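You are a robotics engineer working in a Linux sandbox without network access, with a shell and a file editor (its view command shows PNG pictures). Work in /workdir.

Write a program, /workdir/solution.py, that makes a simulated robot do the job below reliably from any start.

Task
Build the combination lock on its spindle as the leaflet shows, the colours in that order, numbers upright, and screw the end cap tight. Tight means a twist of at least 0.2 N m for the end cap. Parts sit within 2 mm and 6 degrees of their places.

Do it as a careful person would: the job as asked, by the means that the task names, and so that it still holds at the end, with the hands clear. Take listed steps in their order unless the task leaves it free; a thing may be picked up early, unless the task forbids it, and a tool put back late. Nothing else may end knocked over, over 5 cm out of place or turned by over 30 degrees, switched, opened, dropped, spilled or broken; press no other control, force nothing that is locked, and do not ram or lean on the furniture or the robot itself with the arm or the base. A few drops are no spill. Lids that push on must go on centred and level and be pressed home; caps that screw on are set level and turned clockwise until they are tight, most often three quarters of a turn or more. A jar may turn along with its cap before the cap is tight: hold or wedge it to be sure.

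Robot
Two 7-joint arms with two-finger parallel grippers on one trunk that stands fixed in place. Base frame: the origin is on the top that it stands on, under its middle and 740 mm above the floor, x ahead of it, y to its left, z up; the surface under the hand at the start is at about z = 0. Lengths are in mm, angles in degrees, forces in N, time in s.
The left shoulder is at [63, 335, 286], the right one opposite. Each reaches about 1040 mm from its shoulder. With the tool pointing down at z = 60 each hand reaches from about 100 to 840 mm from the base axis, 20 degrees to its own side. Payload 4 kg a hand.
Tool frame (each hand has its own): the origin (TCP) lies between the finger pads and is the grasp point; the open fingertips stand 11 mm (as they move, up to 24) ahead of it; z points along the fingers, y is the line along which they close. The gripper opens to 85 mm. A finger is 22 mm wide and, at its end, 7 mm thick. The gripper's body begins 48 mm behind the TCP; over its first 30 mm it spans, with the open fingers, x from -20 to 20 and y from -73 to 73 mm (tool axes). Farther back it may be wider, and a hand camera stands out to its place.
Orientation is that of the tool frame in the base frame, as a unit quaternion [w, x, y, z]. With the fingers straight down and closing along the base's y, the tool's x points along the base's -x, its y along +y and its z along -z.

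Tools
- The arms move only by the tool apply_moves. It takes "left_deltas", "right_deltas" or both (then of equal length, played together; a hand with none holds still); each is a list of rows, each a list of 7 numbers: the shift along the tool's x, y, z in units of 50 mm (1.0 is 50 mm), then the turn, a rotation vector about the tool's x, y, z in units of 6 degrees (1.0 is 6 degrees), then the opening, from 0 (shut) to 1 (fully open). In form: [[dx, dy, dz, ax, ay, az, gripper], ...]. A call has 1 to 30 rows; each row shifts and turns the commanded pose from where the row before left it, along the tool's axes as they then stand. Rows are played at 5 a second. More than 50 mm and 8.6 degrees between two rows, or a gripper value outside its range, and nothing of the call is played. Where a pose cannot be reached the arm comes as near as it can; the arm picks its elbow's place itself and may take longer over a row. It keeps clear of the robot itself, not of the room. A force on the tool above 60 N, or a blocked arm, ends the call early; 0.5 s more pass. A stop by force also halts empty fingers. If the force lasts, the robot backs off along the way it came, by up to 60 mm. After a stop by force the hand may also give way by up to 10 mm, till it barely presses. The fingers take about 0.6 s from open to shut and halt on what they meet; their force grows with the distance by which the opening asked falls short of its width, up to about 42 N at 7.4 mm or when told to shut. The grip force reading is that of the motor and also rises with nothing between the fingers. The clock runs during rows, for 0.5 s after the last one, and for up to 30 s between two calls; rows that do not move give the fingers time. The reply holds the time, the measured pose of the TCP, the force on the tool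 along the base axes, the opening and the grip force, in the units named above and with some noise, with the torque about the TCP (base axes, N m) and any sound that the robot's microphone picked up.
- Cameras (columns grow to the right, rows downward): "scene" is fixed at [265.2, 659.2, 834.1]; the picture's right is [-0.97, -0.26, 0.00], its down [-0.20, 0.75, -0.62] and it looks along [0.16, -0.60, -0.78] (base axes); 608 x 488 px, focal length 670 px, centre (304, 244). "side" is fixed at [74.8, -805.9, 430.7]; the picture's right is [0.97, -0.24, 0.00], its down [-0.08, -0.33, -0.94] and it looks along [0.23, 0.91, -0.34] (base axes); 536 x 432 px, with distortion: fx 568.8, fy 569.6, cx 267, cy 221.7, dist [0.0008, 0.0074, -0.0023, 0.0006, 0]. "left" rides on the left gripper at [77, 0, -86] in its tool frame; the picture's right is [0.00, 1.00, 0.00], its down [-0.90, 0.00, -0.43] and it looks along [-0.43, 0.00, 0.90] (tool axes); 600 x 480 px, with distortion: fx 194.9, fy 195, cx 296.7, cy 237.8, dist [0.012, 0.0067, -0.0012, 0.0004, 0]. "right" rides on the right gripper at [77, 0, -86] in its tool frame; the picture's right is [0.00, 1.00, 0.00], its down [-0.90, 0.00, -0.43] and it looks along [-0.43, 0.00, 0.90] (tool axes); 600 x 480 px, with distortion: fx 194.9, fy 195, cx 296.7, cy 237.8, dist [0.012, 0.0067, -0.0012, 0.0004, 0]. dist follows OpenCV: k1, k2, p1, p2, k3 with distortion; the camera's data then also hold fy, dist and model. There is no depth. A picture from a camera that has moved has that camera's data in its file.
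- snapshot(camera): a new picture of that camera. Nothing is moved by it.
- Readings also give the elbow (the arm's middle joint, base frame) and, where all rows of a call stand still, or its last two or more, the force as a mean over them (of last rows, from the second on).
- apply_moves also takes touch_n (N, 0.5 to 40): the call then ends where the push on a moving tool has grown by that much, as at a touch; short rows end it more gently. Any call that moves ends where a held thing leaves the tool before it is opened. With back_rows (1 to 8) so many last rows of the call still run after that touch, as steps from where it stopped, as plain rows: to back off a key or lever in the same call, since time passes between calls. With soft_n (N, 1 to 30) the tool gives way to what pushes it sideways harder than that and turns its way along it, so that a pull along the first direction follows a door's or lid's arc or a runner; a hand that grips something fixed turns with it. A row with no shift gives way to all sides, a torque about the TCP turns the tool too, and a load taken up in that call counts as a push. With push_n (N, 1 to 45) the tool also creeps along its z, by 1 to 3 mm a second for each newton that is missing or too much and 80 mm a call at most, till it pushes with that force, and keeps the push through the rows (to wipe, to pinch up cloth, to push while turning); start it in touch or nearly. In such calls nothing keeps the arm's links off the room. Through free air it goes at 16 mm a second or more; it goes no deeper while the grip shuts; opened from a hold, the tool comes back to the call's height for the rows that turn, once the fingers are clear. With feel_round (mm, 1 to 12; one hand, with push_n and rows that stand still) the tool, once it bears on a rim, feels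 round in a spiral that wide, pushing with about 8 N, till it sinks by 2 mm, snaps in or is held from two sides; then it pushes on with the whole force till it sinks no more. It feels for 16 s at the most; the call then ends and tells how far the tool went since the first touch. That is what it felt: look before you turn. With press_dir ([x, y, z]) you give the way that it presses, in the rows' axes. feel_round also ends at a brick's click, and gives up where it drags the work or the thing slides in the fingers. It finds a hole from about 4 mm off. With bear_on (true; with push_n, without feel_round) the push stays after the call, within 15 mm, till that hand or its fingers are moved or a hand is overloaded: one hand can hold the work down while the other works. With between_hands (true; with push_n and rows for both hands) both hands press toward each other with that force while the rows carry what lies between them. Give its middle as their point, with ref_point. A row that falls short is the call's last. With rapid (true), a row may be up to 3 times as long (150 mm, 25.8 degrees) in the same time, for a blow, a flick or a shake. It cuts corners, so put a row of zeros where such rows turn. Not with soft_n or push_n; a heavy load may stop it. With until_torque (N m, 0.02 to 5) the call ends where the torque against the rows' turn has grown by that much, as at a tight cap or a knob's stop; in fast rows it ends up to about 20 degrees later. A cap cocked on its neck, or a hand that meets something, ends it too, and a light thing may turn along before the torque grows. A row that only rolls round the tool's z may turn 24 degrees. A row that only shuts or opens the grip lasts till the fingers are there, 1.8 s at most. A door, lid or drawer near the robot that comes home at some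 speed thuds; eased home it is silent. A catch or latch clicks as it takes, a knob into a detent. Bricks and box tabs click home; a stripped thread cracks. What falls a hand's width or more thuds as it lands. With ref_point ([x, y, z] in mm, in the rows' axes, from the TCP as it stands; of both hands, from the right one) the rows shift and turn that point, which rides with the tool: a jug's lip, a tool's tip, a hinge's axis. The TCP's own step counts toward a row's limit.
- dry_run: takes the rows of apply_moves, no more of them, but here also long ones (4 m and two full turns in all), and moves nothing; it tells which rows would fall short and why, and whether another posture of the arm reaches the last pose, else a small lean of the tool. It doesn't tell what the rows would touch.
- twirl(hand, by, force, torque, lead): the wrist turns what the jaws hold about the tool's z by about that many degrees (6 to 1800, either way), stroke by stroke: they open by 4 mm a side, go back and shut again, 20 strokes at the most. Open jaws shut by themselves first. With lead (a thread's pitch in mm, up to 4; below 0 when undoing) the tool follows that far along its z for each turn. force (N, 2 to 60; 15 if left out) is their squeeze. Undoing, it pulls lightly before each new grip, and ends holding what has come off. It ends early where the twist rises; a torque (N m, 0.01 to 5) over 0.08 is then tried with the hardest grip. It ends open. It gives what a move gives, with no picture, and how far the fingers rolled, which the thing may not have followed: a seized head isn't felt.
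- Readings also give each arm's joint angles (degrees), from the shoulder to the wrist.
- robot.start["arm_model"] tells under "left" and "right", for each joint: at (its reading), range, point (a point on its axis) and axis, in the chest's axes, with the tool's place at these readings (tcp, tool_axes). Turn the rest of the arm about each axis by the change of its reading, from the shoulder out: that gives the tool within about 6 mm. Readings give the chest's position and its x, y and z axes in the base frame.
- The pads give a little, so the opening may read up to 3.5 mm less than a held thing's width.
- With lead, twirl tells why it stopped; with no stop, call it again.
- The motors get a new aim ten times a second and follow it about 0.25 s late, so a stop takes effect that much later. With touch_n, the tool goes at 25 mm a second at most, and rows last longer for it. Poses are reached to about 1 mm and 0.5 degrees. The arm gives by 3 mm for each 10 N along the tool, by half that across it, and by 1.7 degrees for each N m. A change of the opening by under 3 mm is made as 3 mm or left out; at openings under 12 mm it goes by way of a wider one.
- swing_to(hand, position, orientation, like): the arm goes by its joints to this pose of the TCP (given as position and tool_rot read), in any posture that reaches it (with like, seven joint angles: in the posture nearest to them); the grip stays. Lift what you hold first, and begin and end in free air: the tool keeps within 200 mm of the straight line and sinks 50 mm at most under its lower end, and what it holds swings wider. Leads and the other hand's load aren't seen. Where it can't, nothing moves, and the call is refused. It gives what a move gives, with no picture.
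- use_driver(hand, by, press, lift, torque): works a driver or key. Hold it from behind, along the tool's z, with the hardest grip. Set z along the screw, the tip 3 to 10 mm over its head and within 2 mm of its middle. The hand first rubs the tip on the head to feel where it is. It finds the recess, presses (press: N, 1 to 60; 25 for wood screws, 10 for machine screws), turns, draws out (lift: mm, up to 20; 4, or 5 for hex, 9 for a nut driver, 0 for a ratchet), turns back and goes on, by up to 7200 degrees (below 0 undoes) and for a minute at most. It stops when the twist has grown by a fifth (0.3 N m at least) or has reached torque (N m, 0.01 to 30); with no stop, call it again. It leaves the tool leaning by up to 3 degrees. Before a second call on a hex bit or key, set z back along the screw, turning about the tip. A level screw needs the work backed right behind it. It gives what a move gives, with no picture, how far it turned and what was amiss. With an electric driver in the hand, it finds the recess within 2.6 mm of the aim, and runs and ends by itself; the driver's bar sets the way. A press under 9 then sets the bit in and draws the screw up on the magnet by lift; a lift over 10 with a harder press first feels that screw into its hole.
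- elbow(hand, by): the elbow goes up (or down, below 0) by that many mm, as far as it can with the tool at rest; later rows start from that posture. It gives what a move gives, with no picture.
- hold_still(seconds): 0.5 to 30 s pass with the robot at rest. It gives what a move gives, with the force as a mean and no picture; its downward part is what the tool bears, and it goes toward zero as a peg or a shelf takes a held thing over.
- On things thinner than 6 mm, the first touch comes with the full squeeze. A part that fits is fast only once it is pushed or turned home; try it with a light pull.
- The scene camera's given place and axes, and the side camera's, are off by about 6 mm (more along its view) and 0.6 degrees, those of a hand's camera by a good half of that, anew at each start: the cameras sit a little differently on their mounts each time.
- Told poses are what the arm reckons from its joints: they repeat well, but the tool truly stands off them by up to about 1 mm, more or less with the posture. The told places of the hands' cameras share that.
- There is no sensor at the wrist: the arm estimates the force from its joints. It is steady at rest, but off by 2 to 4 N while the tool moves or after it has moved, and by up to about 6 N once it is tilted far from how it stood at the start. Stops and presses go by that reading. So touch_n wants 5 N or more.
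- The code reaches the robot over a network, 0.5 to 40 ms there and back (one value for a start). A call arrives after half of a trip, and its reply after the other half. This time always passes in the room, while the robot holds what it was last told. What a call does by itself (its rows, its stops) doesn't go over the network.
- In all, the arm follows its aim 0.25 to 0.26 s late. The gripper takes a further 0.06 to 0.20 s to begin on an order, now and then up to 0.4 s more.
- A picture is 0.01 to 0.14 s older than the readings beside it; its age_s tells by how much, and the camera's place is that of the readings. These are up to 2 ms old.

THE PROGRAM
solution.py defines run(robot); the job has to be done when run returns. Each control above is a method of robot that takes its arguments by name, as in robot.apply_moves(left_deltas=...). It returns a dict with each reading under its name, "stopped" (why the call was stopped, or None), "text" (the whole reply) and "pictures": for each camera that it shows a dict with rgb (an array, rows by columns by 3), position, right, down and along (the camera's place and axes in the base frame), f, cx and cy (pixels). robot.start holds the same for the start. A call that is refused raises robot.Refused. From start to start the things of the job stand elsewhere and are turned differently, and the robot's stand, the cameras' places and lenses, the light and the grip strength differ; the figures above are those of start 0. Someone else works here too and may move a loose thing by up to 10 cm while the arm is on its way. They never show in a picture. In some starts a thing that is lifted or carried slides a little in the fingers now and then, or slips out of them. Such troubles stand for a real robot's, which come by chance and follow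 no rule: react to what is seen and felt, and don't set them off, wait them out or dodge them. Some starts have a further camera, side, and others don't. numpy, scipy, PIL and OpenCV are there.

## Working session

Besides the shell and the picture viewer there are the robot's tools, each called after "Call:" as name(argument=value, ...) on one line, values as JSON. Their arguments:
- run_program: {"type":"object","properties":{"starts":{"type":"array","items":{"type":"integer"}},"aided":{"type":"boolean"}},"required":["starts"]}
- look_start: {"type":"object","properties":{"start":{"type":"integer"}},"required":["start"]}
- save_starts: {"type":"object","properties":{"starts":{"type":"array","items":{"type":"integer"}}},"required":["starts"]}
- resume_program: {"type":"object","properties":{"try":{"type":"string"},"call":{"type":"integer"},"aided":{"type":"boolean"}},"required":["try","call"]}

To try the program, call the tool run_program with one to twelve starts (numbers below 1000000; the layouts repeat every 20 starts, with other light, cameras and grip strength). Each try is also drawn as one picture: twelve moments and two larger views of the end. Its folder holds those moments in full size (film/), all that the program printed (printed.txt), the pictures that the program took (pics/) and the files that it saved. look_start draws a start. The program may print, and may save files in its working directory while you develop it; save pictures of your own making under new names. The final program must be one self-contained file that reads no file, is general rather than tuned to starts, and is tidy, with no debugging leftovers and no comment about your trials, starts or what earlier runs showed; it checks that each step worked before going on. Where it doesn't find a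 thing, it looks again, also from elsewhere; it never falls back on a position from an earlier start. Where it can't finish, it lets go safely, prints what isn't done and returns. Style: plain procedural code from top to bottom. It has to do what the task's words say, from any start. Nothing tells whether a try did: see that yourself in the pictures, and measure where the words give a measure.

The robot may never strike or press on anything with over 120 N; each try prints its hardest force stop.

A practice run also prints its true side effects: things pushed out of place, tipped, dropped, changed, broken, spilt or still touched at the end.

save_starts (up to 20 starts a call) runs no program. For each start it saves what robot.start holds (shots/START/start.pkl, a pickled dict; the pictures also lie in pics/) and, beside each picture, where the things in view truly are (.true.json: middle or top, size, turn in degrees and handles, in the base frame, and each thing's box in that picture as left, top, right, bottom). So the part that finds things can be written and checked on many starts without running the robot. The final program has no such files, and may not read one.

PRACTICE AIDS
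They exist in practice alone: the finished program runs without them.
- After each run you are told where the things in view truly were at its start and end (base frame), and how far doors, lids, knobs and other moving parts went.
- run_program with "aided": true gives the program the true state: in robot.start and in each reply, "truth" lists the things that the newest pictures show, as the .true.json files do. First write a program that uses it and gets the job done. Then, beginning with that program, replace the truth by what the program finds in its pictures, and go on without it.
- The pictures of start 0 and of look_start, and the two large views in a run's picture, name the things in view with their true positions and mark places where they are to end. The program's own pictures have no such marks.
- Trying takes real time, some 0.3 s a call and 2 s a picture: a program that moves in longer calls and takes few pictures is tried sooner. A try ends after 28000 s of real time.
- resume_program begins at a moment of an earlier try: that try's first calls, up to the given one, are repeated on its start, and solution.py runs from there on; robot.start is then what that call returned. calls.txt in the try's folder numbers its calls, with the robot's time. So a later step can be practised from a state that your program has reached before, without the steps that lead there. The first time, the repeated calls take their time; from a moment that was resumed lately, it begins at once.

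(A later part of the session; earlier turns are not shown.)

```bash
cd /workdir && cat src/p3_vision.py
```

```text
# ---------------------------------------------------------------- pictures

def project(view, points):
    """Pixels of points in the base frame, and their depth along the view."""
    x, y, depth = np.moveaxis((points - view["position"]) @ view["frame"], -1, 0)
    x, y = x / np.maximum(depth, 1.0), y / np.maximum(depth, 1.0)
    k1, k2, p1, p2, k3 = view["dist"]
    r2 = np.minimum(x * x + y * y, 9.0)
    bulge = 1 + r2 * (k1 + r2 * (k2 + r2 * k3))
    column = view["f"] * (x * bulge + 2 * p1 * x * y + p2 * (r2 + 2 * x * x)) + view["cx"]
    row = view["fy"] * (y * bulge + 2 * p2 * x * y + p1 * (r2 + 2 * y * y)) + view["cy"]
    return column, row, depth


def sample(view, layer, points):
    """What one of the view's layers shows at these points."""
    column, row, _ = project(view, points)
    flat = [np.float32(a).reshape(len(a), -1) for a in (column, row)]
    values = cv2.remap(view[layer], *flat, cv2.INTER_LINEAR, borderMode=cv2.BORDER_REPLICATE)
    return values.reshape(column.shape + view[layer].shape[2:])


def in_sight(view, points):
    """Which points lie in the picture and are not hidden by the camera's own gripper."""
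    column, row, depth = project(view, points)
    rows, columns = view["rgb"].shape[:2]
    inside = (depth > 20) & (column > 2) & (column < columns - 3) & (row > 2) & (row < rows - 3)
    position, axes = view["tool"]
    eye = (view["position"] - position) @ axes
    way = (points - view["position"]) @ axes
    gap, tip = view["opening"] / 2, fingertip(view["opening"])
    for face in (11.0, 0.0, -11.0):
        share = (face - eye[0]) / np.minimum(way[..., 0], -1e-3)
        across, along = np.abs(eye[1] + share * way[..., 1]), eye[2] + share * way[..., 2]
        finger = (along < tip + 2) & (across > gap - 1.5) & (across < gap + 11 + 1.1 * (tip - along))
        inside &= (share > 1) | ~(finger | (along < -38))
    return inside


def make_view(picture, tool, opening, mount):
    """A picture with its camera's place corrected by the measured mount, and its colour layers."""
    frame = np.column_stack([unit(np.array(picture[key], float)) for key in ("right", "down", "along")])
    view = {key: picture[key] for key in ("rgb", "f", "cx", "cy")}
    view.update(fy=picture.get("fy", picture["f"]), dist=picture.get("dist", np.zeros(5)), opening=opening)
    axes = tool[1]
    told = np.array(picture["position"], float)
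    view["tool"] = (told - axes @ CAMERA_IN_TOOL, axes)
    view["bias"] = view["tool"][0] - tool[0]
    view["position"] = told + axes @ mount[:3]
    view["frame"] = rotation(axes @ mount[3:]) @ frame
    view["shades"] = shades(np.float32(picture["rgb"]))
    view["tones"] = np.float32(picture["rgb"] @ np.array([[0.33, 1.0, 0.5], [0.34, -1.0, 0.5], [0.33, 0.0, -1.0]]))
    return view


def shades(rgb):
    """Lightness, redness and yellowness on a log scale, so that gains only shift them."""
    red, green, blue = np.moveaxis(np.log(rgb + 12.0), -1, 0)
    return np.float32(np.stack([(red + green + blue) / 3, red - green, (red + green) / 2 - blue], axis=-1))


# ---------------------------------------------------------------- fitting outlines to edges

def nearest_edges(view, points, normals, reach, stress):
    """Offset in pixels along each normal to the best edge within reach, and that edge's contrast."""
    pixel = np.linalg.norm(points - view["position"], axis=-1) / view["f"]
    offsets = np.arange(-reach - 1.5, reach + 1.6, 0.5)
    profile = sample(view, "tones", points[..., None, :] + (pixel[..., None] * normals)[..., None, :] * offsets[:, None])
    light = profile[..., 0].mean(axis=-1, keepdims=True) + 15.0
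    contrast = np.linalg.norm((profile[..., 3:, :] - profile[..., :-3, :]) * np.float32(stress), axis=-1) / light
    offsets = (offsets[3:] + offsets[:-3]) / 2
    before, middle, after = contrast[..., :-2], contrast[..., 1:-1], contrast[..., 2:]
    merit = np.sqrt(middle) * np.exp(-0.7 * (offsets[1:-1] / reach) ** 2) * (middle >= np.maximum(before, after))
    best = np.argmax(merit, axis=-1)[..., None]
    before, middle, after, merit = (np.take_along_axis(a, best, -1)[..., 0] for a in (before, middle, after, merit))
    fraction = np.clip(0.5 * (after - before) / (2 * middle - before - after + 1e-6), -0.5, 0.5)
    return offsets[1:-1][best[..., 0]] + 0.5 * fraction, middle * (merit > 0), pixel


def align(outline, centres, frames, views, reaches, spread, stress=(1.0, 1.0, 1.0), masked=True):
    """Move each of several poses of a model until its outline lies on edges in all the views.

    `outline(centres, frames, eye)` gives points, tangents and which of them show. `spread` is how
    far each pose may stray, in mm and degrees along the base axes. Returns the poses and, for each,
    the share of its outline that edges bear out."""
    centres, frames = np.array(centres, float), np.array(frames, float)
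    stiffness = np.diag(1.0 / (np.array(spread) * ([1.0] * 3 + [np.pi / 180] * 3)) ** 2)
    strayed = np.zeros((len(centres), 6))
    for reach in reaches:
        system = np.tile(stiffness, (len(centres), 1, 1))
        pull = -strayed @ stiffness
        support, count = np.zeros(len(centres)), np.zeros(len(centres))
        for view in views:
            points, tangents, shown = outline(centres, frames, view["position"])
            if masked:
                shown = shown & in_sight(view, points)
            normals = unit(np.cross(tangents, points - view["position"]))
            gap, contrast, pixel = nearest_edges(view, points, normals, reach, stress)
            sure = shown * contrast ** 2 / (contrast ** 2 + 0.07 ** 2)
            weight = sure / (1 + (gap / (0.35 * reach)) ** 2) ** 2
            slope = np.concatenate([normals, np.cross(points - centres[:, None], normals)], -1) / pixel[..., None]
            system += np.einsum("kn,kni,knj->kij", weight, slope, slope)
            pull += np.einsum("kn,kni->ki", weight * gap, slope)
            support += np.sum(sure * np.exp(-(gap / 0.8) ** 2), axis=1)
            count += np.sum(shown, axis=1)
        step = np.linalg.solve(system, pull[..., None])[..., 0]
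        strayed += step
        centres += step[:, :3]
        frames = Rotation.from_rotvec(step[:, 3:]).as_matrix() @ frames
    return centres, frames, support / (count + 10.0)


def line_outline(segments, spacing):
    """Outline of a rigid model that is made of straight edges."""
    points, tangents = [], []
    for start, end in np.array(segments, float):
        count = int(np.ceil(np.linalg.norm(end - start) / spacing))
        points += [start + (end - start) * (i + 0.5) / count for i in range(count)]
        tangents += [unit(end - start)] * count

    def outline(centres, frames, eye):
        turned = np.transpose(frames, (0, 2, 1))
        return centres[:, None] + points @ turned, tangents @ turned, np.ones((len(centres), len(points)), bool)

    return outline


def tube_outline(outer, bore, low, high, count=28):
    """Outline of a tube that reaches from `low` to `high` along the z axis of its frame."""
    angles = (np.arange(count) + 0.5) * 2 * np.pi / count
    cos, sin = np.cos(angles)[:, None], np.sin(angles)[:, None]
    length = high - low
    levels = np.linspace(-0.5, 0.5, int(length / 2.5) + 2)[1:-1, None] * length

    def outline(centres, frames, eye):
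        axis = frames[:, None, :, 2]
        middle = centres[:, None] + axis * (low + high) / 2
        rise = np.sum((eye - middle) * axis, axis=-1, keepdims=True)
        axis, rise = axis * np.where(rise < 0, -1, 1), np.abs(rise)
        toward = eye - middle - rise * axis
        reach = np.linalg.norm(toward, axis=-1, keepdims=True)
        toward = unit(toward)
        aside = np.cross(axis, toward)
        radial, round_way = cos * toward + sin * aside, cos * aside - sin * toward
        pixel = np.hypot(rise, reach) / 195
        slant = length / (rise + length / 2)
        everywhere = np.ones(radial.shape[:2] + (1,), bool)
        curves = [(middle + axis * length / 2 + outer * radial, round_way, everywhere),
                  (middle - axis * length / 2 + outer * radial, round_way, (reach * cos - outer) * slant > 1.5 * pixel)]
        if bore:
            through = np.linalg.norm(bore * radial + (reach * toward - bore * radial) * slant, axis=-1, keepdims=True)
            curves += [(middle + axis * length / 2 + bore * radial, round_way, everywhere & (rise > 0.25 * reach)),
                       (middle - axis * length / 2 + bore * radial, round_way, through < bore - 1.5 * pixel)]
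        graze = np.minimum(outer / (reach + 1e-6), 1.0)
        for side in (-1, 1):
            points = middle + outer * (graze * toward + side * np.sqrt(1 - graze ** 2) * aside) + levels * axis
            curves.append((points, axis + 0 * points, (reach * slant > 3 * pixel) & (graze < 0.9) & (levels == levels)))
        points, tangents, shown = (np.concatenate(parts, axis=1) for parts in zip(*curves))
        return points, tangents, shown[..., 0]

    return outline


def joined(*outlines):
    def outline(centres, frames, eye):
        return [np.concatenate(parts, axis=1) for parts in zip(*(each(centres, frames, eye) for each in outlines))]

    return outline


def seen_from(side, whole):
    """An outline that shows only to an eye on this side of its frame's z axis."""
    def outline(centres, frames, eye):
        points, tangents, shown = whole(centres, frames, eye)
        return points, tangents, shown & (side * np.sum(unit(eye - points) * frames[:, None, :, 2], axis=-1) > 0.1)

    return outline


def measure_mount(views):
    """How far a hand's camera sits off its told place, from where it sees the open finger pads.

    Returns the shift and the turn in the tool's axes, and how well the pads were matched."""
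    edges = PAD_EDGES + [0, views[0]["opening"] / 2, 0]
    outline = line_outline(np.vstack([edges, edges * [1, -1, 1]]) - CAMERA_IN_TOOL, 1.0)
    frame = np.mean([view["tool"][1].T @ view["frame"] for view in views], axis=0)
    blend = dict(views[0], position=CAMERA_IN_TOOL, frame=frame, tones=np.mean([view["tones"] for view in views], axis=0))
    starts = CAMERA_IN_TOOL + np.array(list(itertools.product(np.arange(-8, 9, 2), repeat=3)))
    centres, frames, scores = align(outline, starts, [np.eye(3)] * len(starts), [blend], (3, 2, 1.5, 1.5, 1.5),
                                    (8, 8, 8, 0.15, 0.15, 0.3), masked=False)
    best = np.argmax(scores)
    turn = -Rotation.from_matrix(frames[best]).as_rotvec(degrees=True)
    return np.append(CAMERA_IN_TOOL - centres[best], turn), scores[best]
```

```bash
cd /workdir && cat src/p4_find.py
```

```text
# ---------------------------------------------------------------- finding things

def stress_for(kind):
    """Weights of lightness, redness and yellowness in edges; brass glints too much to trust its lightness."""
    return (0.5, 1.0, 1.3) if kind == "hub" else (1.0, 1.0, 1.0)


def gaps_below(job, kind, centres, frames):
    """Height of a part's lowest point over the table or the board, for each of several poses."""
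    outer, _, height = SHAPES[kind]
    rim = np.array([level_way(angle) * (outer - 0.5) + UP * level * height
                    for angle in range(0, 360, 10) for level in (-0.5, 0.0, 0.5)])
    points = centres[:, None] + rim @ np.transpose(frames, (0, 2, 1))
    return np.min(points[..., 2] - ground(job, points, -2.0), axis=1)


def tilt_of(axis):
    return np.degrees(np.arccos(np.minimum(np.abs(axis[..., 2]), 1.0)))


def part_outline(kind):
    """A part's outline; the cap shows its crown from one side and its hole from the other."""
    outline = tube_outline(*OUTLINES[kind])
    if kind == "cap":
        return joined(outline, seen_from(1, tube_outline(CROWN_RADIUS, 0, 6.49, 6.5, 14)),
                      seen_from(-1, tube_outline(SHAFT_RADIUS, 0, -9.5, -9.49, 20)))
    return outline


def tilted(tilt, heading):
    return np.cos(np.radians(tilt)) * UP + np.sin(np.radians(tilt)) * level_way(heading)


def fit_part(job, views, kind, near, thorough):
    """The resting pose near a place in which a part of this kind best explains the edges in the views."""
    outline, stress = part_outline(kind), stress_for(kind)
    offsets = [np.zeros(3)] + (around(4.5) + around(9.0, 10) if thorough else around(5.0, 3))
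    steepest = 65 if kind == "spacer" else 90
    tilts = ((25, 60), (48, 45), (steepest, 15)) if thorough else ((35, 90), (steepest, 90))
    ways = [tilted(tilt, heading) for tilt, step in tilts
            for heading in range(0, 180 if tilt == 90 and kind != "cap" else 360, step)]
    fits = []
    for axes, spread in (([UP, -UP] if kind == "cap" else [UP], (5, 5, 0.6, 0.3, 0.3, 0.3)), (ways, (5, 5, 2.5, 20, 20, 20))):
        frames = np.array([upright_frame(axis) for axis in axes for _ in offsets])
        centres = np.array([near + offset for _ in axes for offset in offsets])
        centres[:, 2] -= gaps_below(job, kind, centres, frames)
        if kind == "spacer" and axes is not ways:
            centres, frames = np.vstack([centres, centres + UP * SPACER_STAND]), np.vstack([frames, frames])
        centres, frames, scores = align(outline, centres, frames, views, (4, 3, 2), spread, stress)
        best = np.argsort(-scores)[:16]
        centres, frames, scores = align(outline, centres[best], frames[best], views, (2, 1.5, 1.5, 1.5), spread, stress)
        if axes is ways:
            tilt = tilt_of(frames[:, :, 2])
            least = np.degrees(np.arcsin(BOARD_TOP / 2 / SHAPES[kind][0])) - 2
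            unpropped = ((np.abs(on_board(job, centres) + 4) > SHAPES[kind][0]) | (tilt < least)) & (tilt < 78)
            floating = np.maximum(np.abs(gaps_below(job, kind, centres, frames)) - 2.0, 0)
            scores = (scores - 0.02 - np.interp(tilt, [15, 35], [0.15, 0.06]) * unpropped - 0.03 * floating
                      - 0.2 * ((tilt < 9) | (tilt > steepest + 10)))
        fits += zip(scores, centres, frames[:, :, 2])
    score, centre, axis = max(fits, key=lambda fit: fit[0])
    axis = axis if kind == "cap" else axis * np.sign(axis[2])
    return {"kind": kind, "centre": centre, "axis": axis if tilt_of(axis) > 9 else UP * np.sign(axis[2]), "score": score}


def refit(views, part, spread, offsets):
    """Match a part whose pose is nearly known to the views. Returns its centre, its axis and the score."""
    centres = part["centre"] + np.array(offsets)
    centres, frames, scores = align(part_outline(part["kind"]), centres, [upright_frame(part["axis"])] * len(centres),
                                    views, (3, 2, 1.5, 1.5), spread, stress_for(part["kind"]))
    best = np.argmax(scores)
    return centres[best], frames[best][:, 2], scores[best]


def silhouette(rays, eye, axis, kind):
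    """How far each ray from the eye is blocked by a part that lies at the origin, from 0 to 1."""
    outer, bore, low, high = OUTLINES[kind]
    slope = rays @ axis
    slope = np.where(np.abs(slope) < 1e-4, 1e-4, slope)
    ends = np.sort([(level - eye @ axis) / slope for level in (low, high)], axis=0)
    start, way = eye - (eye @ axis) * axis, rays - slope[..., None] * axis
    square, cross = np.sum(way * way, axis=-1) + 1e-9, way @ start
    first, last, nearest = (np.sqrt(np.abs(square * t * t + 2 * cross * t + start @ start))
                            for t in (*ends, np.clip(-cross / square, *ends)))
    return np.float32(np.clip(0.5 + np.minimum(outer - nearest, np.maximum(first, last) - bore), 0, 1))


def brass_at(view, points):
    """From 1 where a view shows brass, or its glint, to -1 where it shows what lies round it."""
    shade, seen = sample(view, "shades", points) - view["grey"], in_sight(view, points)
    golden = shade[..., 2] - shade[..., 1]
    brass = np.clip((golden - 0.25 - 0.45 * np.median(golden)) / 0.1, -1, 1)
    glint = np.clip((shade[..., 0] - np.percentile(shade[..., 0], 75) - 0.13) / 0.06, -1, 0.7)
    return np.float32(np.maximum(brass, glint) * seen)


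def cover_brass(job, views, near):
    """The resting pose of a hub near a place whose silhouette best covers the brass in the views."""
    cell, side, play = 0.7, 24, 20
    near = np.append(near[:2], ground(job, near) + 7)
    across = np.arange(-side - play, side + play + 1) * cell
    patches = []
    for view in views:
        sight = upright_frame(unit(view["position"] - near))
        points = across[None, :, None] * sight[:, 0] + across[:, None, None] * sight[:, 1]
        rays = (points + near - view["position"])[play:-play, play:-play]
        patches.append((view["position"] - near, sight, rays, brass_at(view, near + points)))
    fits = [{"kind": "hub", "centre": near, "axis": UP, "score": 0.0, "merit": -np.inf}]
    if np.mean([np.sum(brass[play:-play, play:-play] > 0) for *_, brass in patches]) < 120:
        return fits[0]
    places = plan_grid(near - 9, near + 9.5, 0.0, 1.0).reshape(-1, 3)
    for tilt, step, span in ((0, 360, 360), (18, 45, 360), (32, 20, 360), (45, 15, 360), (58, 20, 360), (90, 10, 180)):
        for heading in range(0, span, step):
            axis = tilted(tilt, heading)
            centres = places - UP * gaps_below(job, "hub", places, upright_frame(axis)[None])[:, None]
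            merit, dice = 0.0, 0.0
            for eye, sight, rays, brass in patches:
                mask = silhouette(rays, eye, axis, "hub")
                cover = cv2.dilate(cv2.matchTemplate(brass, mask, cv2.TM_CCORR), np.ones((2, 2)))
                shifts = np.clip(np.round((centres - near) @ sight[:, :2] / cell + 0.5).astype(int) + play, 0, 2 * play)
                covered = cover[shifts[:, 1], shifts[:, 0]]
                whole = np.sum(np.maximum(brass, 0) * (np.hypot(across, across[:, None]) < 22))
                merit, dice = merit + covered / 700, dice + (covered + mask.sum()) / (whole + mask.sum())
            propped = (np.abs(on_board(job, centres) + 4) < 11) | (tilt in (0, 90))
            merit = merit / len(views) - 0.03 * (tilt > 0) - 0.08 * ~propped
            best = np.argmax(merit)
            fits.append({"kind": "hub", "centre": centres[best], "axis": axis, "merit": merit[best],
                         "score": 2 * (dice[best] / len(views) - 0.55)})
    return max(fits, key=lambda fit: fit["merit"])


def fit_hub(job, views, near):
    """Brass glints too much for its edges to tell how a hub lies, but they do show an upright one in full glare."""
    hub = cover_brass(job, views, near)
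    if 0 < abs(hub["score"]) < 0.6:
        offsets = [offset + UP * (ground(job, near + offset) + 6 - near[2]) for offset in [np.zeros(3)] + around(4.0)]
        centre, _, score = refit(views, dict(hub, centre=near, axis=UP), (5, 5, 0.6, 0.3, 0.3, 0.3), offsets)
        if score > max(0.5, hub["score"] + 0.05):
            return dict(hub, centre=centre, axis=UP, score=score - 0.03)
    return hub


def plan_grid(low, high, z, cell=2.0):
    x, y = np.meshgrid(np.arange(low[0], high[0], cell), np.arange(low[1], high[1], cell), indexing="ij")
    return np.stack([x, y, np.full_like(x, z)], axis=-1)


def steepness(view, points):
    """How well a view shows these points from above: 0 where seen at a graze or hidden, also by the stacked parts."""
    way = unit(view["position"] - points)
    shown = in_sight(view, points)
    if "stack" in view:
        gap = view["stack"] - points
        along = np.sum(gap[..., :2] * way[..., :2], axis=-1) / (1.001 - way[..., 2] ** 2)
        shown &= apart(way * np.clip(along, 0, gap[..., 2] / way[..., 2])[..., None], gap) > 24
    return shown * np.clip(way[..., 2] - 0.5, 0, 1)


def find_board(views):
    """The wooden board as a rectangle: its middle, axes and half sizes."""
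    grid = plan_grid((0, -600), (680, 600), BOARD_TOP)
    votes, weights = 0.0, 1e-6
    for view in views:
        warmth = view["shades"][..., 1:] @ np.float32([0.5, 0.87])
        view["wooden"] = np.float32(np.abs(cv2.blur(warmth, (3, 3)) - np.percentile(warmth, 40) - 0.34) < 0.17)
        weight = steepness(view, grid)
        votes, weights = votes + weight * sample(view, "wooden", grid), weights + weight
    wood = cv2.morphologyEx(np.uint8(votes / weights > 0.5), cv2.MORPH_OPEN, np.ones((3, 3)))
    contours = cv2.findContours(wood, cv2.RETR_EXTERNAL, cv2.CHAIN_APPROX_NONE)[0]
    if not contours or max(map(cv2.contourArea, contours)) < 20000:
        return None
    columns, rows = max(contours, key=cv2.contourArea)[:, 0].T
    edge = grid[rows, columns, :2]
    fits = []
    for angle in np.arange(-30, 30, 0.25):
        axes = rotation(UP * angle)[:2, :2]
        local, sides, count = edge @ axes, [], 0
        for values, sign in itertools.product(local.T, (-1, 1)):
            outermost = np.sort(sign * values[sign * values > np.max(sign * values) - 45])
            crowd = np.searchsorted(outermost, outermost + 3.0) - np.arange(len(outermost))
            first = np.argmax(crowd)
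            sides.append(sign * (outermost[first:first + crowd[first]].mean() + 1.0))
            count += crowd[first]
        fits.append((count - abs(angle), np.reshape(sides, (2, 2)), axes))
    _, sides, axes = max(fits, key=lambda fit: fit[0])
    return {"middle": axes @ sides.mean(axis=1), "axes": axes, "half": np.diff(sides)[:, 0] / 2}


def grey_shade(job, view):
    """The shade of a grey as light as the board in this view, or None if little of the board shows."""
    board = job["board"]
    points = plan_grid(-board["half"] + 8, board["half"] - 8, BOARD_TOP, 8.0).reshape(-1, 3)
    points[:, :2] = board["middle"] + points[:, :2] @ board["axes"].T
    points = points[steepness(view, points) > 0]
    return np.median(sample(view, "shades", points), axis=0) - WOOD_TINT if len(points) > 40 else None


def oddness(views, grid):
    """How much each cell of the grid differs from the table or board round it."""
    total, weights = 0.0, 1e-6
    for view in views:
        shade = sample(view, "shades", grid) - view["grey"]
        coded = np.uint8(np.clip(shade * [60, 100, 100] + 128, 0, 255))
        difference = (np.float32(coded) - cv2.medianBlur(coded, 33)) / [60 * 0.5, 100 * 0.25, 100 * 0.25]
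        weight = steepness(view, grid)
        total, weights = total + weight * np.minimum(np.linalg.norm(difference, axis=-1), 1.0), weights + weight
    return np.float32(total / weights)


def blobs(odd, grid, radius, most):
    """Places where a patch of this radius stands out from what lies round it, the clearest first."""
    distance = 2.0 * np.hypot(*np.mgrid[-16:17, -16:17])
    disc, halo = distance < radius + 1, (distance > radius + 3) & (distance < radius + 10)
    values = cv2.GaussianBlur(cv2.filter2D(odd, -1, disc / disc.sum() - 0.6 * halo / halo.sum()), (0, 0), 1.0)
    found = (values == cv2.dilate(values, np.uint8(distance < radius + 2))) & (values > 0.08)
    return grid[found][np.argsort(-values[found])][:most]


def tint(shade):
    """Hue in degrees and saturation of a shade that is counted from grey."""
    return np.degrees(np.arctan2(shade[..., 2], shade[..., 1])), np.hypot(shade[..., 1], shade[..., 2])


def name_by_colour(views, part):
    """What a fitted part is called, or None if its colour does not suit its kind."""
    outer, bore, _, top = OUTLINES[part["kind"]]
    radial = np.array([level_way(angle) for angle in range(0, 360, 15)]) @ upright_frame(part["axis"]).T
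    seen = []
    for view in views:
        way = unit(view["position"] - part["centre"])
        wall = outer * radial[radial @ way > 0.6]
        face = radial * (outer + bore) / 2 + part["axis"] * top * np.sign(way @ part["axis"])
        points = part["centre"] + (np.vstack([face, wall, wall]) if abs(way @ part["axis"]) > 0.5 else wall)
        seen += list((sample(view, "shades", points) - view["grey"])[in_sight(view, points)])
    if len(seen) < 5:
        return None
    seen = np.array(seen)
    if part["kind"] in ("ring", "hub"):  # glare washes their colours out in places
        seen = seen[tint(seen)[1] >= np.percentile(tint(seen)[1], 60)]
    shade = np.median(seen, axis=0)
    hue, saturation = tint(shade)
    if part["kind"] == "ring":
        name = min(HUES, key=lambda colour: abs(wrap(hue - HUES[colour])))
        least = 0.5 if 45 < hue < 120 and part["score"] < 0.55 else 0.36  # wood and brass have these hues too
        return name if saturation > least and abs(wrap(hue - HUES[name])) < 18 else None
    in_glare = shade[0] > -0.1 and saturation <= 0.3 and part["score"] > 0.5
    aslant = 25 < tilt_of(part["axis"]) < 75  # then steel mirrors the wood
    steel = saturation < (0.32 if aslant else 0.18) and shade[0] > -0.7
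    suits = {"hub": (60 < hue < 100 and saturation > 0.3) or in_glare, "cap": saturation < 0.15 and shade[0] < -0.4}
    return part["kind"] if suits.get(part["kind"], steel) else None


def fine_detail(image):
    detail = cv2.GaussianBlur(image, (0, 0), 0.8) - cv2.GaussianBlur(image, (0, 0), 2.0)
    return detail - cv2.blur(detail, (24, 1), borderType=cv2.BORDER_REFLECT)


def uprightness(view, ring):
    """How much better the numbers on a flat ring's wall match upright than upside down; 0 if they do not show."""
    glyphs = np.float32([[".+#".index(mark) for mark in word] for word in DIGITS.split()]).reshape(11, 10, 8)
    strip = fine_detail(np.hstack([np.pad(cv2.resize(glyphs[:, digit % 10], (12, 16)), ((1, 1), (6, 6)))
                                   for digit in range(14)]))
    toward = unit((view["position"] - ring["centre"]) * [1, 1, 0])
    radial = np.array([rotation(UP * angle) @ toward for angle in np.arange(-54, 55, 1.5)])
    wall = ring["centre"] + OUTLINES["ring"][0] * radial + np.arange(5.75, -6, -0.5)[:, None, None] * UP
    ink = fine_detail(np.log(sample(view, "tones", wall)[..., 0] + 12)) * (-1 if ring["name"] == "yellow" else 1)
    upright, inverted = (max(cv2.matchTemplate(strip, image[row:row + 18].copy(), cv2.TM_CCOEFF_NORMED).max()
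                             for row in range(7)) for image in (ink, ink[::-1, ::-1]))
    return (upright - inverted) * (max(upright, inverted) > 0.42)


def spill(views, part):
    """How much of what lies round a ring has its colour too, as round a patch of some larger thing."""
    if part["kind"] != "ring":
        return 0.0
    alike = []
    for view in views:
        halo = part["centre"] + np.array(around(26.0, 16)) @ upright_frame(unit(view["position"] - part["centre"])).T
        hue, saturation = tint(sample(view, "shades", halo) - view["grey"])
        alike.append((np.abs(wrap(hue - HUES[part["name"]])) < 18) & (saturation > 0.5) & in_sight(view, halo))
    return np.mean(alike)


def identify(job, views, near, kinds, thorough):
    """The fits of these kinds of part near a place whose colour suits them."""
    views = [view for view in views if in_sight(view, near)]
    fits = [fit_hub(job, views, near) if kind == "hub" else fit_part(job, views, kind, near, thorough)
            for kind in kinds if views]
    fits = [dict(fit, name=name_by_colour(views, fit)) for fit in fits]
    return [dict(fit, score=fit["score"] - spill(views, fit)) for fit in fits if fit["name"]]


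def is_free(parts, place, distance):
    return all(apart(place, part["centre"]) > distance for part in parts)


def doubt(job, fit):
    """What speaks against a match: a near look refuted it, or the first pictures showed it where no part was."""
    refuted = sum(part["name"] == fit["name"] and apart(part["centre"], fit["centre"]) < 12 for part in job["refuted"])
    views = [view for view in job["first views"] if steepness(view, fit["centre"])]
    known = any(part["name"] == fit["name"] and apart(part["centre"], fit["centre"]) < 8 for part in job["first parts"])
    before = refit(views, fit, (1, 1, 1, 3, 3, 3), [np.zeros(3)])[2] if views and not known else 0.0
    return 0.15 * refuted + np.clip(2 * before - fit["score"], 0, 0.25) * (fit["score"] < 0.62)


def find_parts(job, views, wanted):
    """The best matches in the views for the names that are wanted, no two in the same place."""
    middle, half = job["board"]["middle"], job["board"]["half"]
    grid = plan_grid(middle - half - [150, 130], middle + half + [70, 130], BOARD_TOP + 6)
    odd = oddness(views, grid) * (terrain(dict(job, parts=[]), grid) < 60)
    job["odd"] = (grid, odd)
    parts, wanted = [], list(wanted)
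    for thorough, most, least, gap in ((False, 40, 0.48, 20), (True, 6, 0.45, 20), (True, 40, 0.25, 14)):
        kinds = {kind_of(name) for name in wanted}
        for part in parts:
            odd = odd * (apart(grid, part["centre"]) > SHAPES[part["kind"]][0] + 3)
        fits = [fit for radius, group in ((12.0, kinds if thorough else kinds & {"hub"}), (19.0, kinds - {"hub"}))
                for near in blobs(odd, grid, radius, most)
                for fit in identify(job, [view for view in views if steepness(view, near)], near, group, thorough)]
        for fit in sorted((dict(fit, score=fit["score"] - doubt(job, fit)) for fit in fits), key=lambda f: -f["score"]):
            if fit["name"] in wanted and fit["score"] > least and is_free(parts, fit["centre"], gap):
                wanted.remove(fit["name"])
                parts.append(fit)
    if not job["first views"]:
        job["first views"], job["first parts"] = views, [dict(part) for part in parts]
    return parts


def find_spindle(job, views):
    """The spindle's tip, over the middle of the largest dark thing on the board."""
    middle, half = job["board"]["middle"], job["board"]["half"]
    grid = plan_grid(middle - half, middle + half, SEAT_Z - 10)
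    dark, weights = 0.0, 1e-6
    for view in views:
        weight = steepness(view, grid)
        dark, weights = dark + weight * ((sample(view, "shades", grid) - view["grey"])[..., 0] < -0.4), weights + weight
    dark = cv2.GaussianBlur(dark / weights, (0, 0), 9) * (on_board(job, grid) > 30)
    body = grid[np.unravel_index(np.argmax(dark), dark.shape)]
    starts = plan_grid(body - 12, body + 13, TIP_Z, 4.0).reshape(-1, 3)
    outline = joined(tube_outline(TIP_RADIUS, 0, SHOULDER_Z - TIP_Z, 0),
                     tube_outline(SHAFT_RADIUS, 0, SEAT_Z - TIP_Z, SHOULDER_Z - TIP_Z))
    centres, _, scores = align(outline, starts, [np.eye(3)] * len(starts), views, (4, 3, 2, 1.5),
                               (5, 5, 1, 0.1, 0.1, 0.1))
    return centres[np.argmax(scores)] if dark.max() > 0.5 else None


def leaflet_grid(job):
    """Points on the leaflet's page, row by row from its foot, 2 mm apart."""
    board = job["board"]
    across, up = np.meshgrid(np.arange(-330.0, 330.0, 2.0), np.arange(-30.0, 220.0, 2.0))
    local = np.stack([board["half"][0] + LEAFLET_GAP + up * np.sin(np.radians(LEAFLET_LEAN)), across], axis=-1)
    return np.dstack([board["middle"] + local @ board["axes"].T, up * np.cos(np.radians(LEAFLET_LEAN))])


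def read_colours(job, view):
    """The colour bands of the finished lock on the leaflet, from the bottom up, and how clear they are."""
    grid = leaflet_grid(job)
    shade, seen = sample(view, "shades", grid), in_sight(view, grid)
    if np.sum(seen) < 1000:
        return 0.0, None
    paper = np.median(shade[seen & (shade[..., 0] >= np.percentile(shade[seen, 0], 70))], axis=0)
    hue, saturation = tint(shade - paper)
    misses = np.abs(wrap(hue[..., None] - list(HUES.values())))
    bands = (misses == misses.min(axis=-1, keepdims=True)) & (seen & (saturation > 0.25))[..., None]
    bands = np.dstack([cv2.blur(np.float32(band), (7, 3)) for band in np.moveaxis(bands, -1, 0)])
    readings = []
    for pitch, order in itertools.product(np.arange(5.0, 7.6, 0.5), itertools.permutations(range(len(HUES)))):
        firsts = [int(round(pitch * k)) for k in range(len(HUES))]
        stack = np.min([bands[first:first + len(bands) - firsts[-1], :, i] for first, i in zip(firsts, order)], axis=0)
        readings.append((stack.max(), [list(HUES)[i] for i in order]))
    return max(readings)
```

```bash
cd /workdir && cat t_main.py t_drop.py lg.sh lg2.sh vw.py crops.py ed.py
```

```text
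import pickle,functools,time as _time,traceback
np.set_printoptions(precision=1,suppress=True,linewidth=220)
_S={'n':0,'depth':0,'truth':{},'calls':0}
def _f(x):
    if isinstance(x,dict):
        if 'robot' in x: return ''
        if 'rgb' in x: return 'view%s'%x.get('n')
        if 'centre' in x: return '<%s %s tilt %.0f s %.2f>'%(x.get('name'),x['centre'],angle_between(UP,x['axis']),x.get('score',0))
        if 'pose' in x: return '<plan %s %s %s direct %s ll %.0f s %.0f>'%(x['hand'],x['pose'][0],_f(x['pose'][1]),x['direct'],x['level lean'],x['score'])
        return '{..}'
    if isinstance(x,np.ndarray):
        if x.shape==(3,3): return 'h%.0f/l%.0f'%(heading_of(x),np.degrees(np.arcsin(np.clip(x[2,0],-1,1))))
        return np.array2string(x,precision=2) if x.size<7 else '..'
    if isinstance(x,(list,tuple)): return '('+', '.join(_f(a) for a in x[:17])+')' if len(x)<18 and not (len(x)>3 and isinstance(x[0],np.ndarray)) else '..'
    if isinstance(x,(float,np.floating)): return '%.2f'%x
    return str(x)
def _log(s): print('%6.1f '%_S.get('t',0)+'  '*_S['depth']+s,file=open('log.txt','a'))
def _wrap(name,pre=False,only=None):
    f=globals()[name]
    def g(*a,**k):
        if pre: _log('> '+name+' '+' '.join(_f(x) for x in a)); _S['depth']+=1
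        try: r=f(*a,**k)
        finally:
            if pre: _S['depth']-=1
        if only is None or only(r,a): _log(('< '+name if pre else name+' '+' '.join(_f(x) for x in a))+' = '+_f(r))
        return r
    globals()[name]=g
class _R:
    def __init__(s,r): s.r=r; s.start=r.start; s.Refused=r.Refused
    def __getattr__(s,n):
        def g(**k):
            r=getattr(s.r,n)(**k); _S['calls']+=1; _S['t']=r.get('time_s',_S.get('t',0))
            if n=='snapshot':
                _S['last']=r.get('truth')
                for t in _S['last'] or []:
                    key=(t['name']+str(round(t['tilt']/90)),tuple(np.round(np.array(t['centre'])/6)))
                    if key not in _S['truth'] and _S['n']>6 and t['centre'][2]<35 and not any(a[0]==key[0] and np.abs(np.subtract(a[1],key[1])).max()<2 for a in _S['truth']): _log('TRUTH new %s %s tilt %s'%(t['name'],t['centre'],t['tilt']))
                    _S['truth'][key]=1
            h=next((h for h in HANDS if h+'_deltas' in k or k.get('hand')==h),None)
            if n!='dry_run' and (r.get('stopped') or r.get('heard') or n in('twirl','swing_to')):
                _log('!! call %d %s %s: %s | %s F %s open %s %s'%(_S['calls'],n,h,(r.get('stopped') or '')[:95],np.array(r.get(f'{h}_position',0)),r.get(f'{h}_ft_force'),r.get(f'{h}_opening'),r.get('heard','')))
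                if n=='twirl': _log(str({a:b for a,b in r.items() if not a.startswith(('left','right','chest','text','pictures','truth'))})+str(r[h+'_ft_torque']))
            if n=='dry_run' and any('fall short' in key for key in r): _log('dry: '+r['text'][:260].replace('\n',' | '))
            return r
        return g
_shoot,_develop=shoot,develop
def shoot(job,hand):
    s=_shoot(job,hand); _S['n']+=1; s[0]['n']=_S['n']; s[0]['truth']=_S.get('last'); return s
def develop(job,hand,shot):
    v=_develop(job,hand,shot); v['n']=shot[0]['n']
    pickle.dump({'shot':(dict(shot[0]),)+shot[1:],'hand':hand,'mount':job['mount'][hand],'grey':v['grey'],'board':job['board'],'tip':job.get('tip'),'stack':v.get('stack')},open('v%03d.pkl'%v['n'],'wb'))
    return v
_survey=survey
def survey(job):
    _log('survey (call %d)'%_S['calls']); _survey(job); _log('  mounts %s %s tip %s'%(_f(list(job['mount'].values())),_f(list(job['mount score'].values())),job.get('tip'))); _log('  '+' '.join(_f(p) for p in job['parts']))
_fit=fit
def fit(job,name,seat):
    _log('==== %s (call %d)'%(name,_S['calls'])); return _fit(job,name,seat)
for _n in 'take set_down take_aim thread screw_cap put_back grip_on_spindle'.split(): _wrap(_n,True)
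for _n in 'read_colours uprightness is_upside_down examine fit_tip sink level_on_spindle'.split(): _wrap(_n)
_wrap('refit',only=lambda r,a:len(a[0])==1 and len(a[3])>1 and a[2][0]<5 and a[0][0]['opening']<80)
_wrap('travel',only=lambda r,a:not r)
_wrap('fit_hub',only=lambda r,a:len(a[1])==1 and a[1][0]['position'][2]<250)
_wrap('plan_grasp',only=lambda r,a:len(a[2])==1)
_wrap('identify',only=lambda r,a:len(a[1])==2 and isinstance(a[3],list))
_run=run
def run(robot):
    t=_time.process_time()
    try: _run(_R(robot))
    except Exception: _log(traceback.format_exc()); raise
    print('sim',_S['t'],'cpu',round(_time.process_time()-t),'pics',_S['n'],'calls',_S['calls'])
# practice only: lets go of parts on the way, to try out the recovery
_D={'rows':None,'rng':None,'armed':False}
_take_aim,_fit2,_screw=take_aim,fit,screw_cap
def fit(job,name,seat):
    _D['armed']=True; return _fit2(job,name,seat)
def screw_cap(job):
    _D['armed']=True; return _screw(job)
def take_aim(job,hand,part,held):
    if _D['rng'] is None: _D['rng']=np.random.default_rng(int(job['robot'].start['pictures']['left']['rgb'].sum())%100000)
    if _D['armed'] and _D['rng'].random()<(1.0 if part['kind']=='cap' else 0.6): _D['rows']=int(_D['rng'].integers(3,12)); _D['w']=open_width(part)/85
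    _D['armed']=False
    try: return _take_aim(job,hand,part,held)
    finally: _D['rows']=None
_rows=rows_through
_follow=follow
def follow(job,hand,waypoints,step=35.0,**o):
    if _D['rows'] is None: return _follow(job,hand,waypoints,step,**o)
    rows=_rows(measured(job,hand),waypoints,job['grip'][hand],step,8.0)
    if len(rows)<=_D['rows']:
        _D['rows']-=len(rows); return _follow(job,hand,waypoints,step,**o)
    k=_D['rows']; _D['rows']=None; rows=rows[:k+3]
    for r in rows[k:]: r[6]=_D['w']
    job['robot'].apply_moves(**{hand+'_deltas':rows[:30]})
    set_opening(job,hand,0.0); job['reading']=dict(job['reading'],stopped='dropped'); _log('!! DROPPED at %s'%measured(job,hand)[0])
    return False
#!/bin/bash
# short view of a run's log: only the unusual lines
for d in "$@"; do echo "##### $d"; grep -E '!!|dry|TRUTH|survey|set_down|= False|= None|Traceback|Error|rolled' $d/log.txt | grep -v 'screw_cap = None' | sed -E 's/the force on the tool changed by as much as was asked[^|]*/touch /; s/stopped in row [0-9]+ \((left|right) hand\): //; s/apply_moves //' | cut -c1-${W:-170}; done
#!/bin/bash
# drops and recoveries
for d in "$@"; do echo "##### $d"; grep -E '====|DROPPED|left the tool|TRUTH|survey|> set_down|examine.*False|< take = None|plan_grasp.*None|Traceback|Error|60 N|above' $d/log.txt | sed -E 's/stopped in row [0-9]+ \((left|right) hand\): //; s/apply_moves //; s/ \(call [0-9]+\)//; s/\(\[[^)]*\) = /= /; s/; the commanded[^|]*//; s/ +/ /g; s/ (number )?ring//; s/\.0([],])/\1/g' | cut -c1-${W:-95}; done
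from crops import *
import sys,re,time
def lv(run,n):
    d=pickle.load(open(f'/workdir/runs/{run}/v{int(n):03}.pkl','rb')); v=make_view(*d['shot'],d['mount']); v['grey']=d['grey']; v['truth']=d['shot'][0].get('truth'); v['job']={'board':d['board'],'tip':d['tip'],'parts':[]}; v['hand']=d['hand']; v['n']=int(n)
    return v
def overlay(v,p,half=36,scale=3,outl=None):
    im,A=crop(v,p['centre'],half,scale)
    pts,_,sh=(outl or tube_outline(*OUTLINES[p["kind"]]))(p['centre'][None],upright_frame(p['axis'])[None],v['position'])
    u,w,_=project(v,pts[sh])
    for a,b in zip(u,w): cv2.circle(im,(int(round(a*scale+A[0,2])),int(round(b*scale+A[1,2]))),0,(0,255,0),-1)
    return im
def lab(im,t): cv2.putText(im,t,(2,12),0,.42,(0,255,255)); return im
def vec(s): return np.array(s.split(),float)
def examines(run):
    L=open(f'/workdir/runs/{run}/log.txt').read().split('\n')
    for i,l in enumerate(L):
        m=re.search(r'identify  \(view(\d+), view(\d+)\) \[(.*?)\] \((\w+)\) True',l)
        if m: yield int(m[1]),int(m[2]),vec(m[3]),m[4],l
def nearest_truth(v,c,kind):
    ts=[t for t in v['truth'] or [] if tkind(t['name'])==kind and apart(t['centre'],c)<18]
    return min(ts,key=lambda t:apart(t['centre'],c)) if ts else None
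from data import *
def crop(v,c,half=36,scale=3):
    u,w,_=project(v,np.array(c,float)); M=np.float32([[scale,0,(half-u)*scale],[0,scale,(half-w)*scale]])
    return cv2.warpAffine(v['rgb'][...,::-1].copy(),M,(2*half*scale,)*2,flags=cv2.INTER_CUBIC),M
def grid(ims,cols,out='/workdir/v/a.png'):
    ims=list(ims)
    while len(ims)%cols: ims.append(np.zeros_like(ims[0]))
    cv2.imwrite(out,np.vstack([np.hstack(ims[i:i+cols]) for i in range(0,len(ims),cols)]))
if __name__=='__main__':
    ims=[]
    for run in RUNS:
        for n,t in enumerate(truth_job(run)['things']):
            k=kind_of(t['name'])
            if (20<t['tilt']<170 and k!='ring') or (k in('cap','collar') and len(ims)<8):
                for i in (0,1):
                    im,_=crop(load(f'{run}/cl_{n:02}_{i}.pkl'),t['centre']); cv2.putText(im,f"{run[-7:]} {k} {t['tilt']}",(2,12),0,.45,(0,255,255)); ims.append(im)
    grid(ims[:40],8)
def sub(f,a,b,n=1):
    f='/workdir/'+f; s=open(f).read(); assert s.count(a)>=1,(f,a); open(f,'w').write(s.replace(a,b) if n==0 else s.replace(a,b,n))
def block(f,a,b,new):
    f='/workdir/'+f; s=open(f).read(); i=s.index(a); j=s.index(b,i) if b else len(s); open(f,'w').write(s[:i]+new+s[j:])
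```

```bash
cd /workdir && grep -n '60 N\|above' runs/020_start36/log.txt | cut -c1-250; grep -n -i 'hardest' -r runs/020_start36/*.txt | head; awk '$1>2180 && $1<2400' runs/020_start36/log.txt | cut -c1-260 | head -90
```

```text
412:1685.8   !! call 1346 apply_moves right: stopped in row 1 (right hand): the force on the tool passed its limit at 60 N (the readings are | [ 392.  -142.3   35.5] F [1.8, -1.1, 4.3] open 33.1 
2183.3 < set_down = None
2189.8 TRUTH new green number ring [293.0, 70.0, 27.0] tilt 90
2191.5 identify  (view235, view236) [289.66  65.74  27.5 ] (ring) True = (<green [292.3  70.9  26.5] tilt 87 s 0.49>)
2191.5 examine  right <green [292.3  70.9  26.5] tilt 87 s 0.49> ([286.58  67.17  46.49], h155/l-24) = True
2191.5 plan_grasp  <green [292.3  70.9  26.5] tilt 87 s 0.49> (right) = <plan right [289.3  72.4  45.4] h154/l-24 direct False ll 63 s 37>
2191.5 > take  <green [292.3  70.9  26.5] tilt 87 s 0.49> <plan right [289.3  72.4  45.4] h154/l-24 direct False ll 63 s 37>
2195.9   refit (view237) <green [292.3  70.9  26.5] tilt 87 s 0.49> (3, 3, 0.30, 1, 1, 1) .. = ([293.65  70.73  26.38], [-0.9   0.43  0.04], 0.67)
2201.8 < take = [ 4.62 -0.   18.73]
2201.8 > set_down  right <green [292.3  70.9  26.5] tilt 87 s 0.49> [ 4.62 -0.   18.73] 63.38
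2212.8 < set_down = None
2216.2 TRUTH new green number ring [295.0, 66.0, 15.0] tilt 0
2220.9 identify  (view238, view239) [288.83  65.53  15.  ] (ring) True = (<green [293.6  67.3  15.6] tilt 0 s 0.73>)
2220.9 examine  right <green [293.6  67.3  15.6] tilt 0 s 0.73> ([291.23  61.37  38.28], h120/l33) = True
2220.9 plan_grasp  <green [293.6  67.3  15.6] tilt 0 s 0.73> (right) = <plan right [294.8  62.7  38.9] h105/l33 direct True ll 33 s 50>
2223.9 uprightness view240 <green [293.4  67.3  15.6] tilt 0 s 0.73> = 0.17
2223.9 is_upside_down  right <green [293.6  67.3  15.6] tilt 0 s 0.73> ([294.83  62.67  38.88], h105/l33) = False
2223.9 > take  <green [293.6  67.3  15.6] tilt 0 s 0.73> <plan right [294.8  62.7  38.9] h105/l33 direct True ll 33 s 50>
2230.2   refit (view241) <green [293.6  67.3  15.6] tilt 0 s 0.73> (3, 3, 0.30, 1, 1, 1) .. = ([293.68  67.77  15.6 ], [ 0. -0.  1.], 0.56)
2235.3 < take = [-8.65  0.   22.14]
2235.3 > take_aim  right <green [293.6  67.3  15.6] tilt 0 s 0.73> [-8.65  0.   22.14]
2239.5   refit (view242) <green [ 306.5 -148.3  155.8] tilt 0 s 0.73> (2, 2, 0.50, 1, 1, 1) .. = ([ 306.21 -147.74  155.71], [-0.  0.  1.], 0.53)
2239.5   fit_tip  view242 = ([ 284.78 -129.47  138.5 ], 0.45)
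2239.5 < take_aim = ([ 288.56 -134.23  167.19], h140/l33)
2239.5 > thread  right <green [293.6  67.3  15.6] tilt 0 s 0.73> [ 288.56 -134.23  167.19] h140/l33 146.50 89.80 3.00 ..
2248.0   sink  right [ 288.56 -134.23  167.19] h140/l33 89.80 2 = 90.31
2248.0 < thread = 90.31
2252.7 refit (view243) <green [ 284.8 -129.5   95.5] tilt 0 s 0.73> (0.70, 0.70, 4, 2, 2, 2) .. = ([ 284.33 -129.31   96.56], [-0.  0.  1.], 0.58)
2252.7 level_on_spindle  right <green [293.6  67.3  15.6] tilt 0 s 0.73> 89.50 = 90.56
2252.7 ==== spacer (call 1793)
2259.5 identify  (view244, view245) [ 343.39 -120.5    19.  ] (cap) True = (<cap [ 342.1 -118.8   18.6] tilt 0 s 0.45>)
2259.5 examine  right <cap [ 342.1 -118.8   18.6] tilt 0 s 0.45> ([ 346.91 -124.02   39.91], h135/l33) = True
2259.5 plan_grasp  <cap [ 342.1 -118.8   18.6] tilt 0 s 0.45> (right) = <plan right [ 346.4 -121.3   39. ] h150/l33 direct False ll 33 s 30>
2259.5 > take  <cap [ 342.1 -118.8   18.6] tilt 0 s 0.45> <plan right [ 346.4 -121.3   39. ] h150/l33 direct False ll 33 s 30>
2263.5   refit (view246) <cap [ 342.1 -118.8   18.6] tilt 0 s 0.45> (3, 3, 0.30, 1, 1, 1) .. = ([ 341.58 -118.76   18.58], [-0. -0.  1.], 0.42)
2269.6 < take = [-6.96  0.   19.85]
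2269.6 > set_down  right <cap [ 342.1 -118.8   18.6] tilt 0 s 0.45> [-6.96  0.   19.85] 33.00
2275.8   !! call 1813 apply_moves right: stopped in row 7 (right hand): the force on the tool changed by as much as was asked; the comma | [ 388.1 -142.4   43.9] F [0.3, -1.1, 1.2] open 32.8 
2278.0 < set_down = None
2278.0 survey (call 1815)
2281.7 TRUTH new spacer ring [373.0, -147.0, 23.0] tilt 55
2281.7 TRUTH new end cap [388.0, -139.0, 19.0] tilt 0
2310.1   mounts ([-4.43 -1.99  4.34 -0.08 -0.01  0.17], [ 3.27  1.88 -1.37 -0.11  0.    0.12]) (0.91, 0.91) tip [ 284.8 -129.5  138.5]
2310.1   <orange [ 204.6 -380.5   13.3] tilt 25 s 0.82> <hub [338.6  98.7  15. ] tilt 0 s 0.60> <collar [ 442.5 -164.6   14.3] tilt 0 s 0.52> <cap [ 387.8 -140.2   19. ] tilt 0 s 0.47> <spacer [ 372.7 -147.8   24.1] tilt 57 s 0.43>
2359.8 identify  (view255, view256) [ 372.74 -147.78   24.09] (spacer) True = (<spacer [ 377.7 -149.4   24.8] tilt 65 s 0.29>)
2359.8 examine  right <spacer [ 372.7 -147.8   24.1] tilt 57 s 0.43> ([ 377.82 -144.72   44.86], h31/l-42) = False
2359.8 survey (call 1867)
2393.7   mounts ([-4.43 -1.99  4.34 -0.08 -0.01  0.17], [ 3.27  1.88 -1.37 -0.11  0.    0.12]) (0.91, 0.91) tip [ 284.8 -129.5  138.5]
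2393.7   <orange [ 204.5 -380.6   13.2] tilt 25 s 0.82> <hub [338.6  98.7  15. ] tilt 0 s 0.59> <collar [ 443.9 -165.1   15.6] tilt 0 s 0.50> <cap [ 387.9 -139.7   19.2] tilt 0 s 0.49> <spacer [ 468.1 -197.1   13.9] tilt 57 s 0.42>
```

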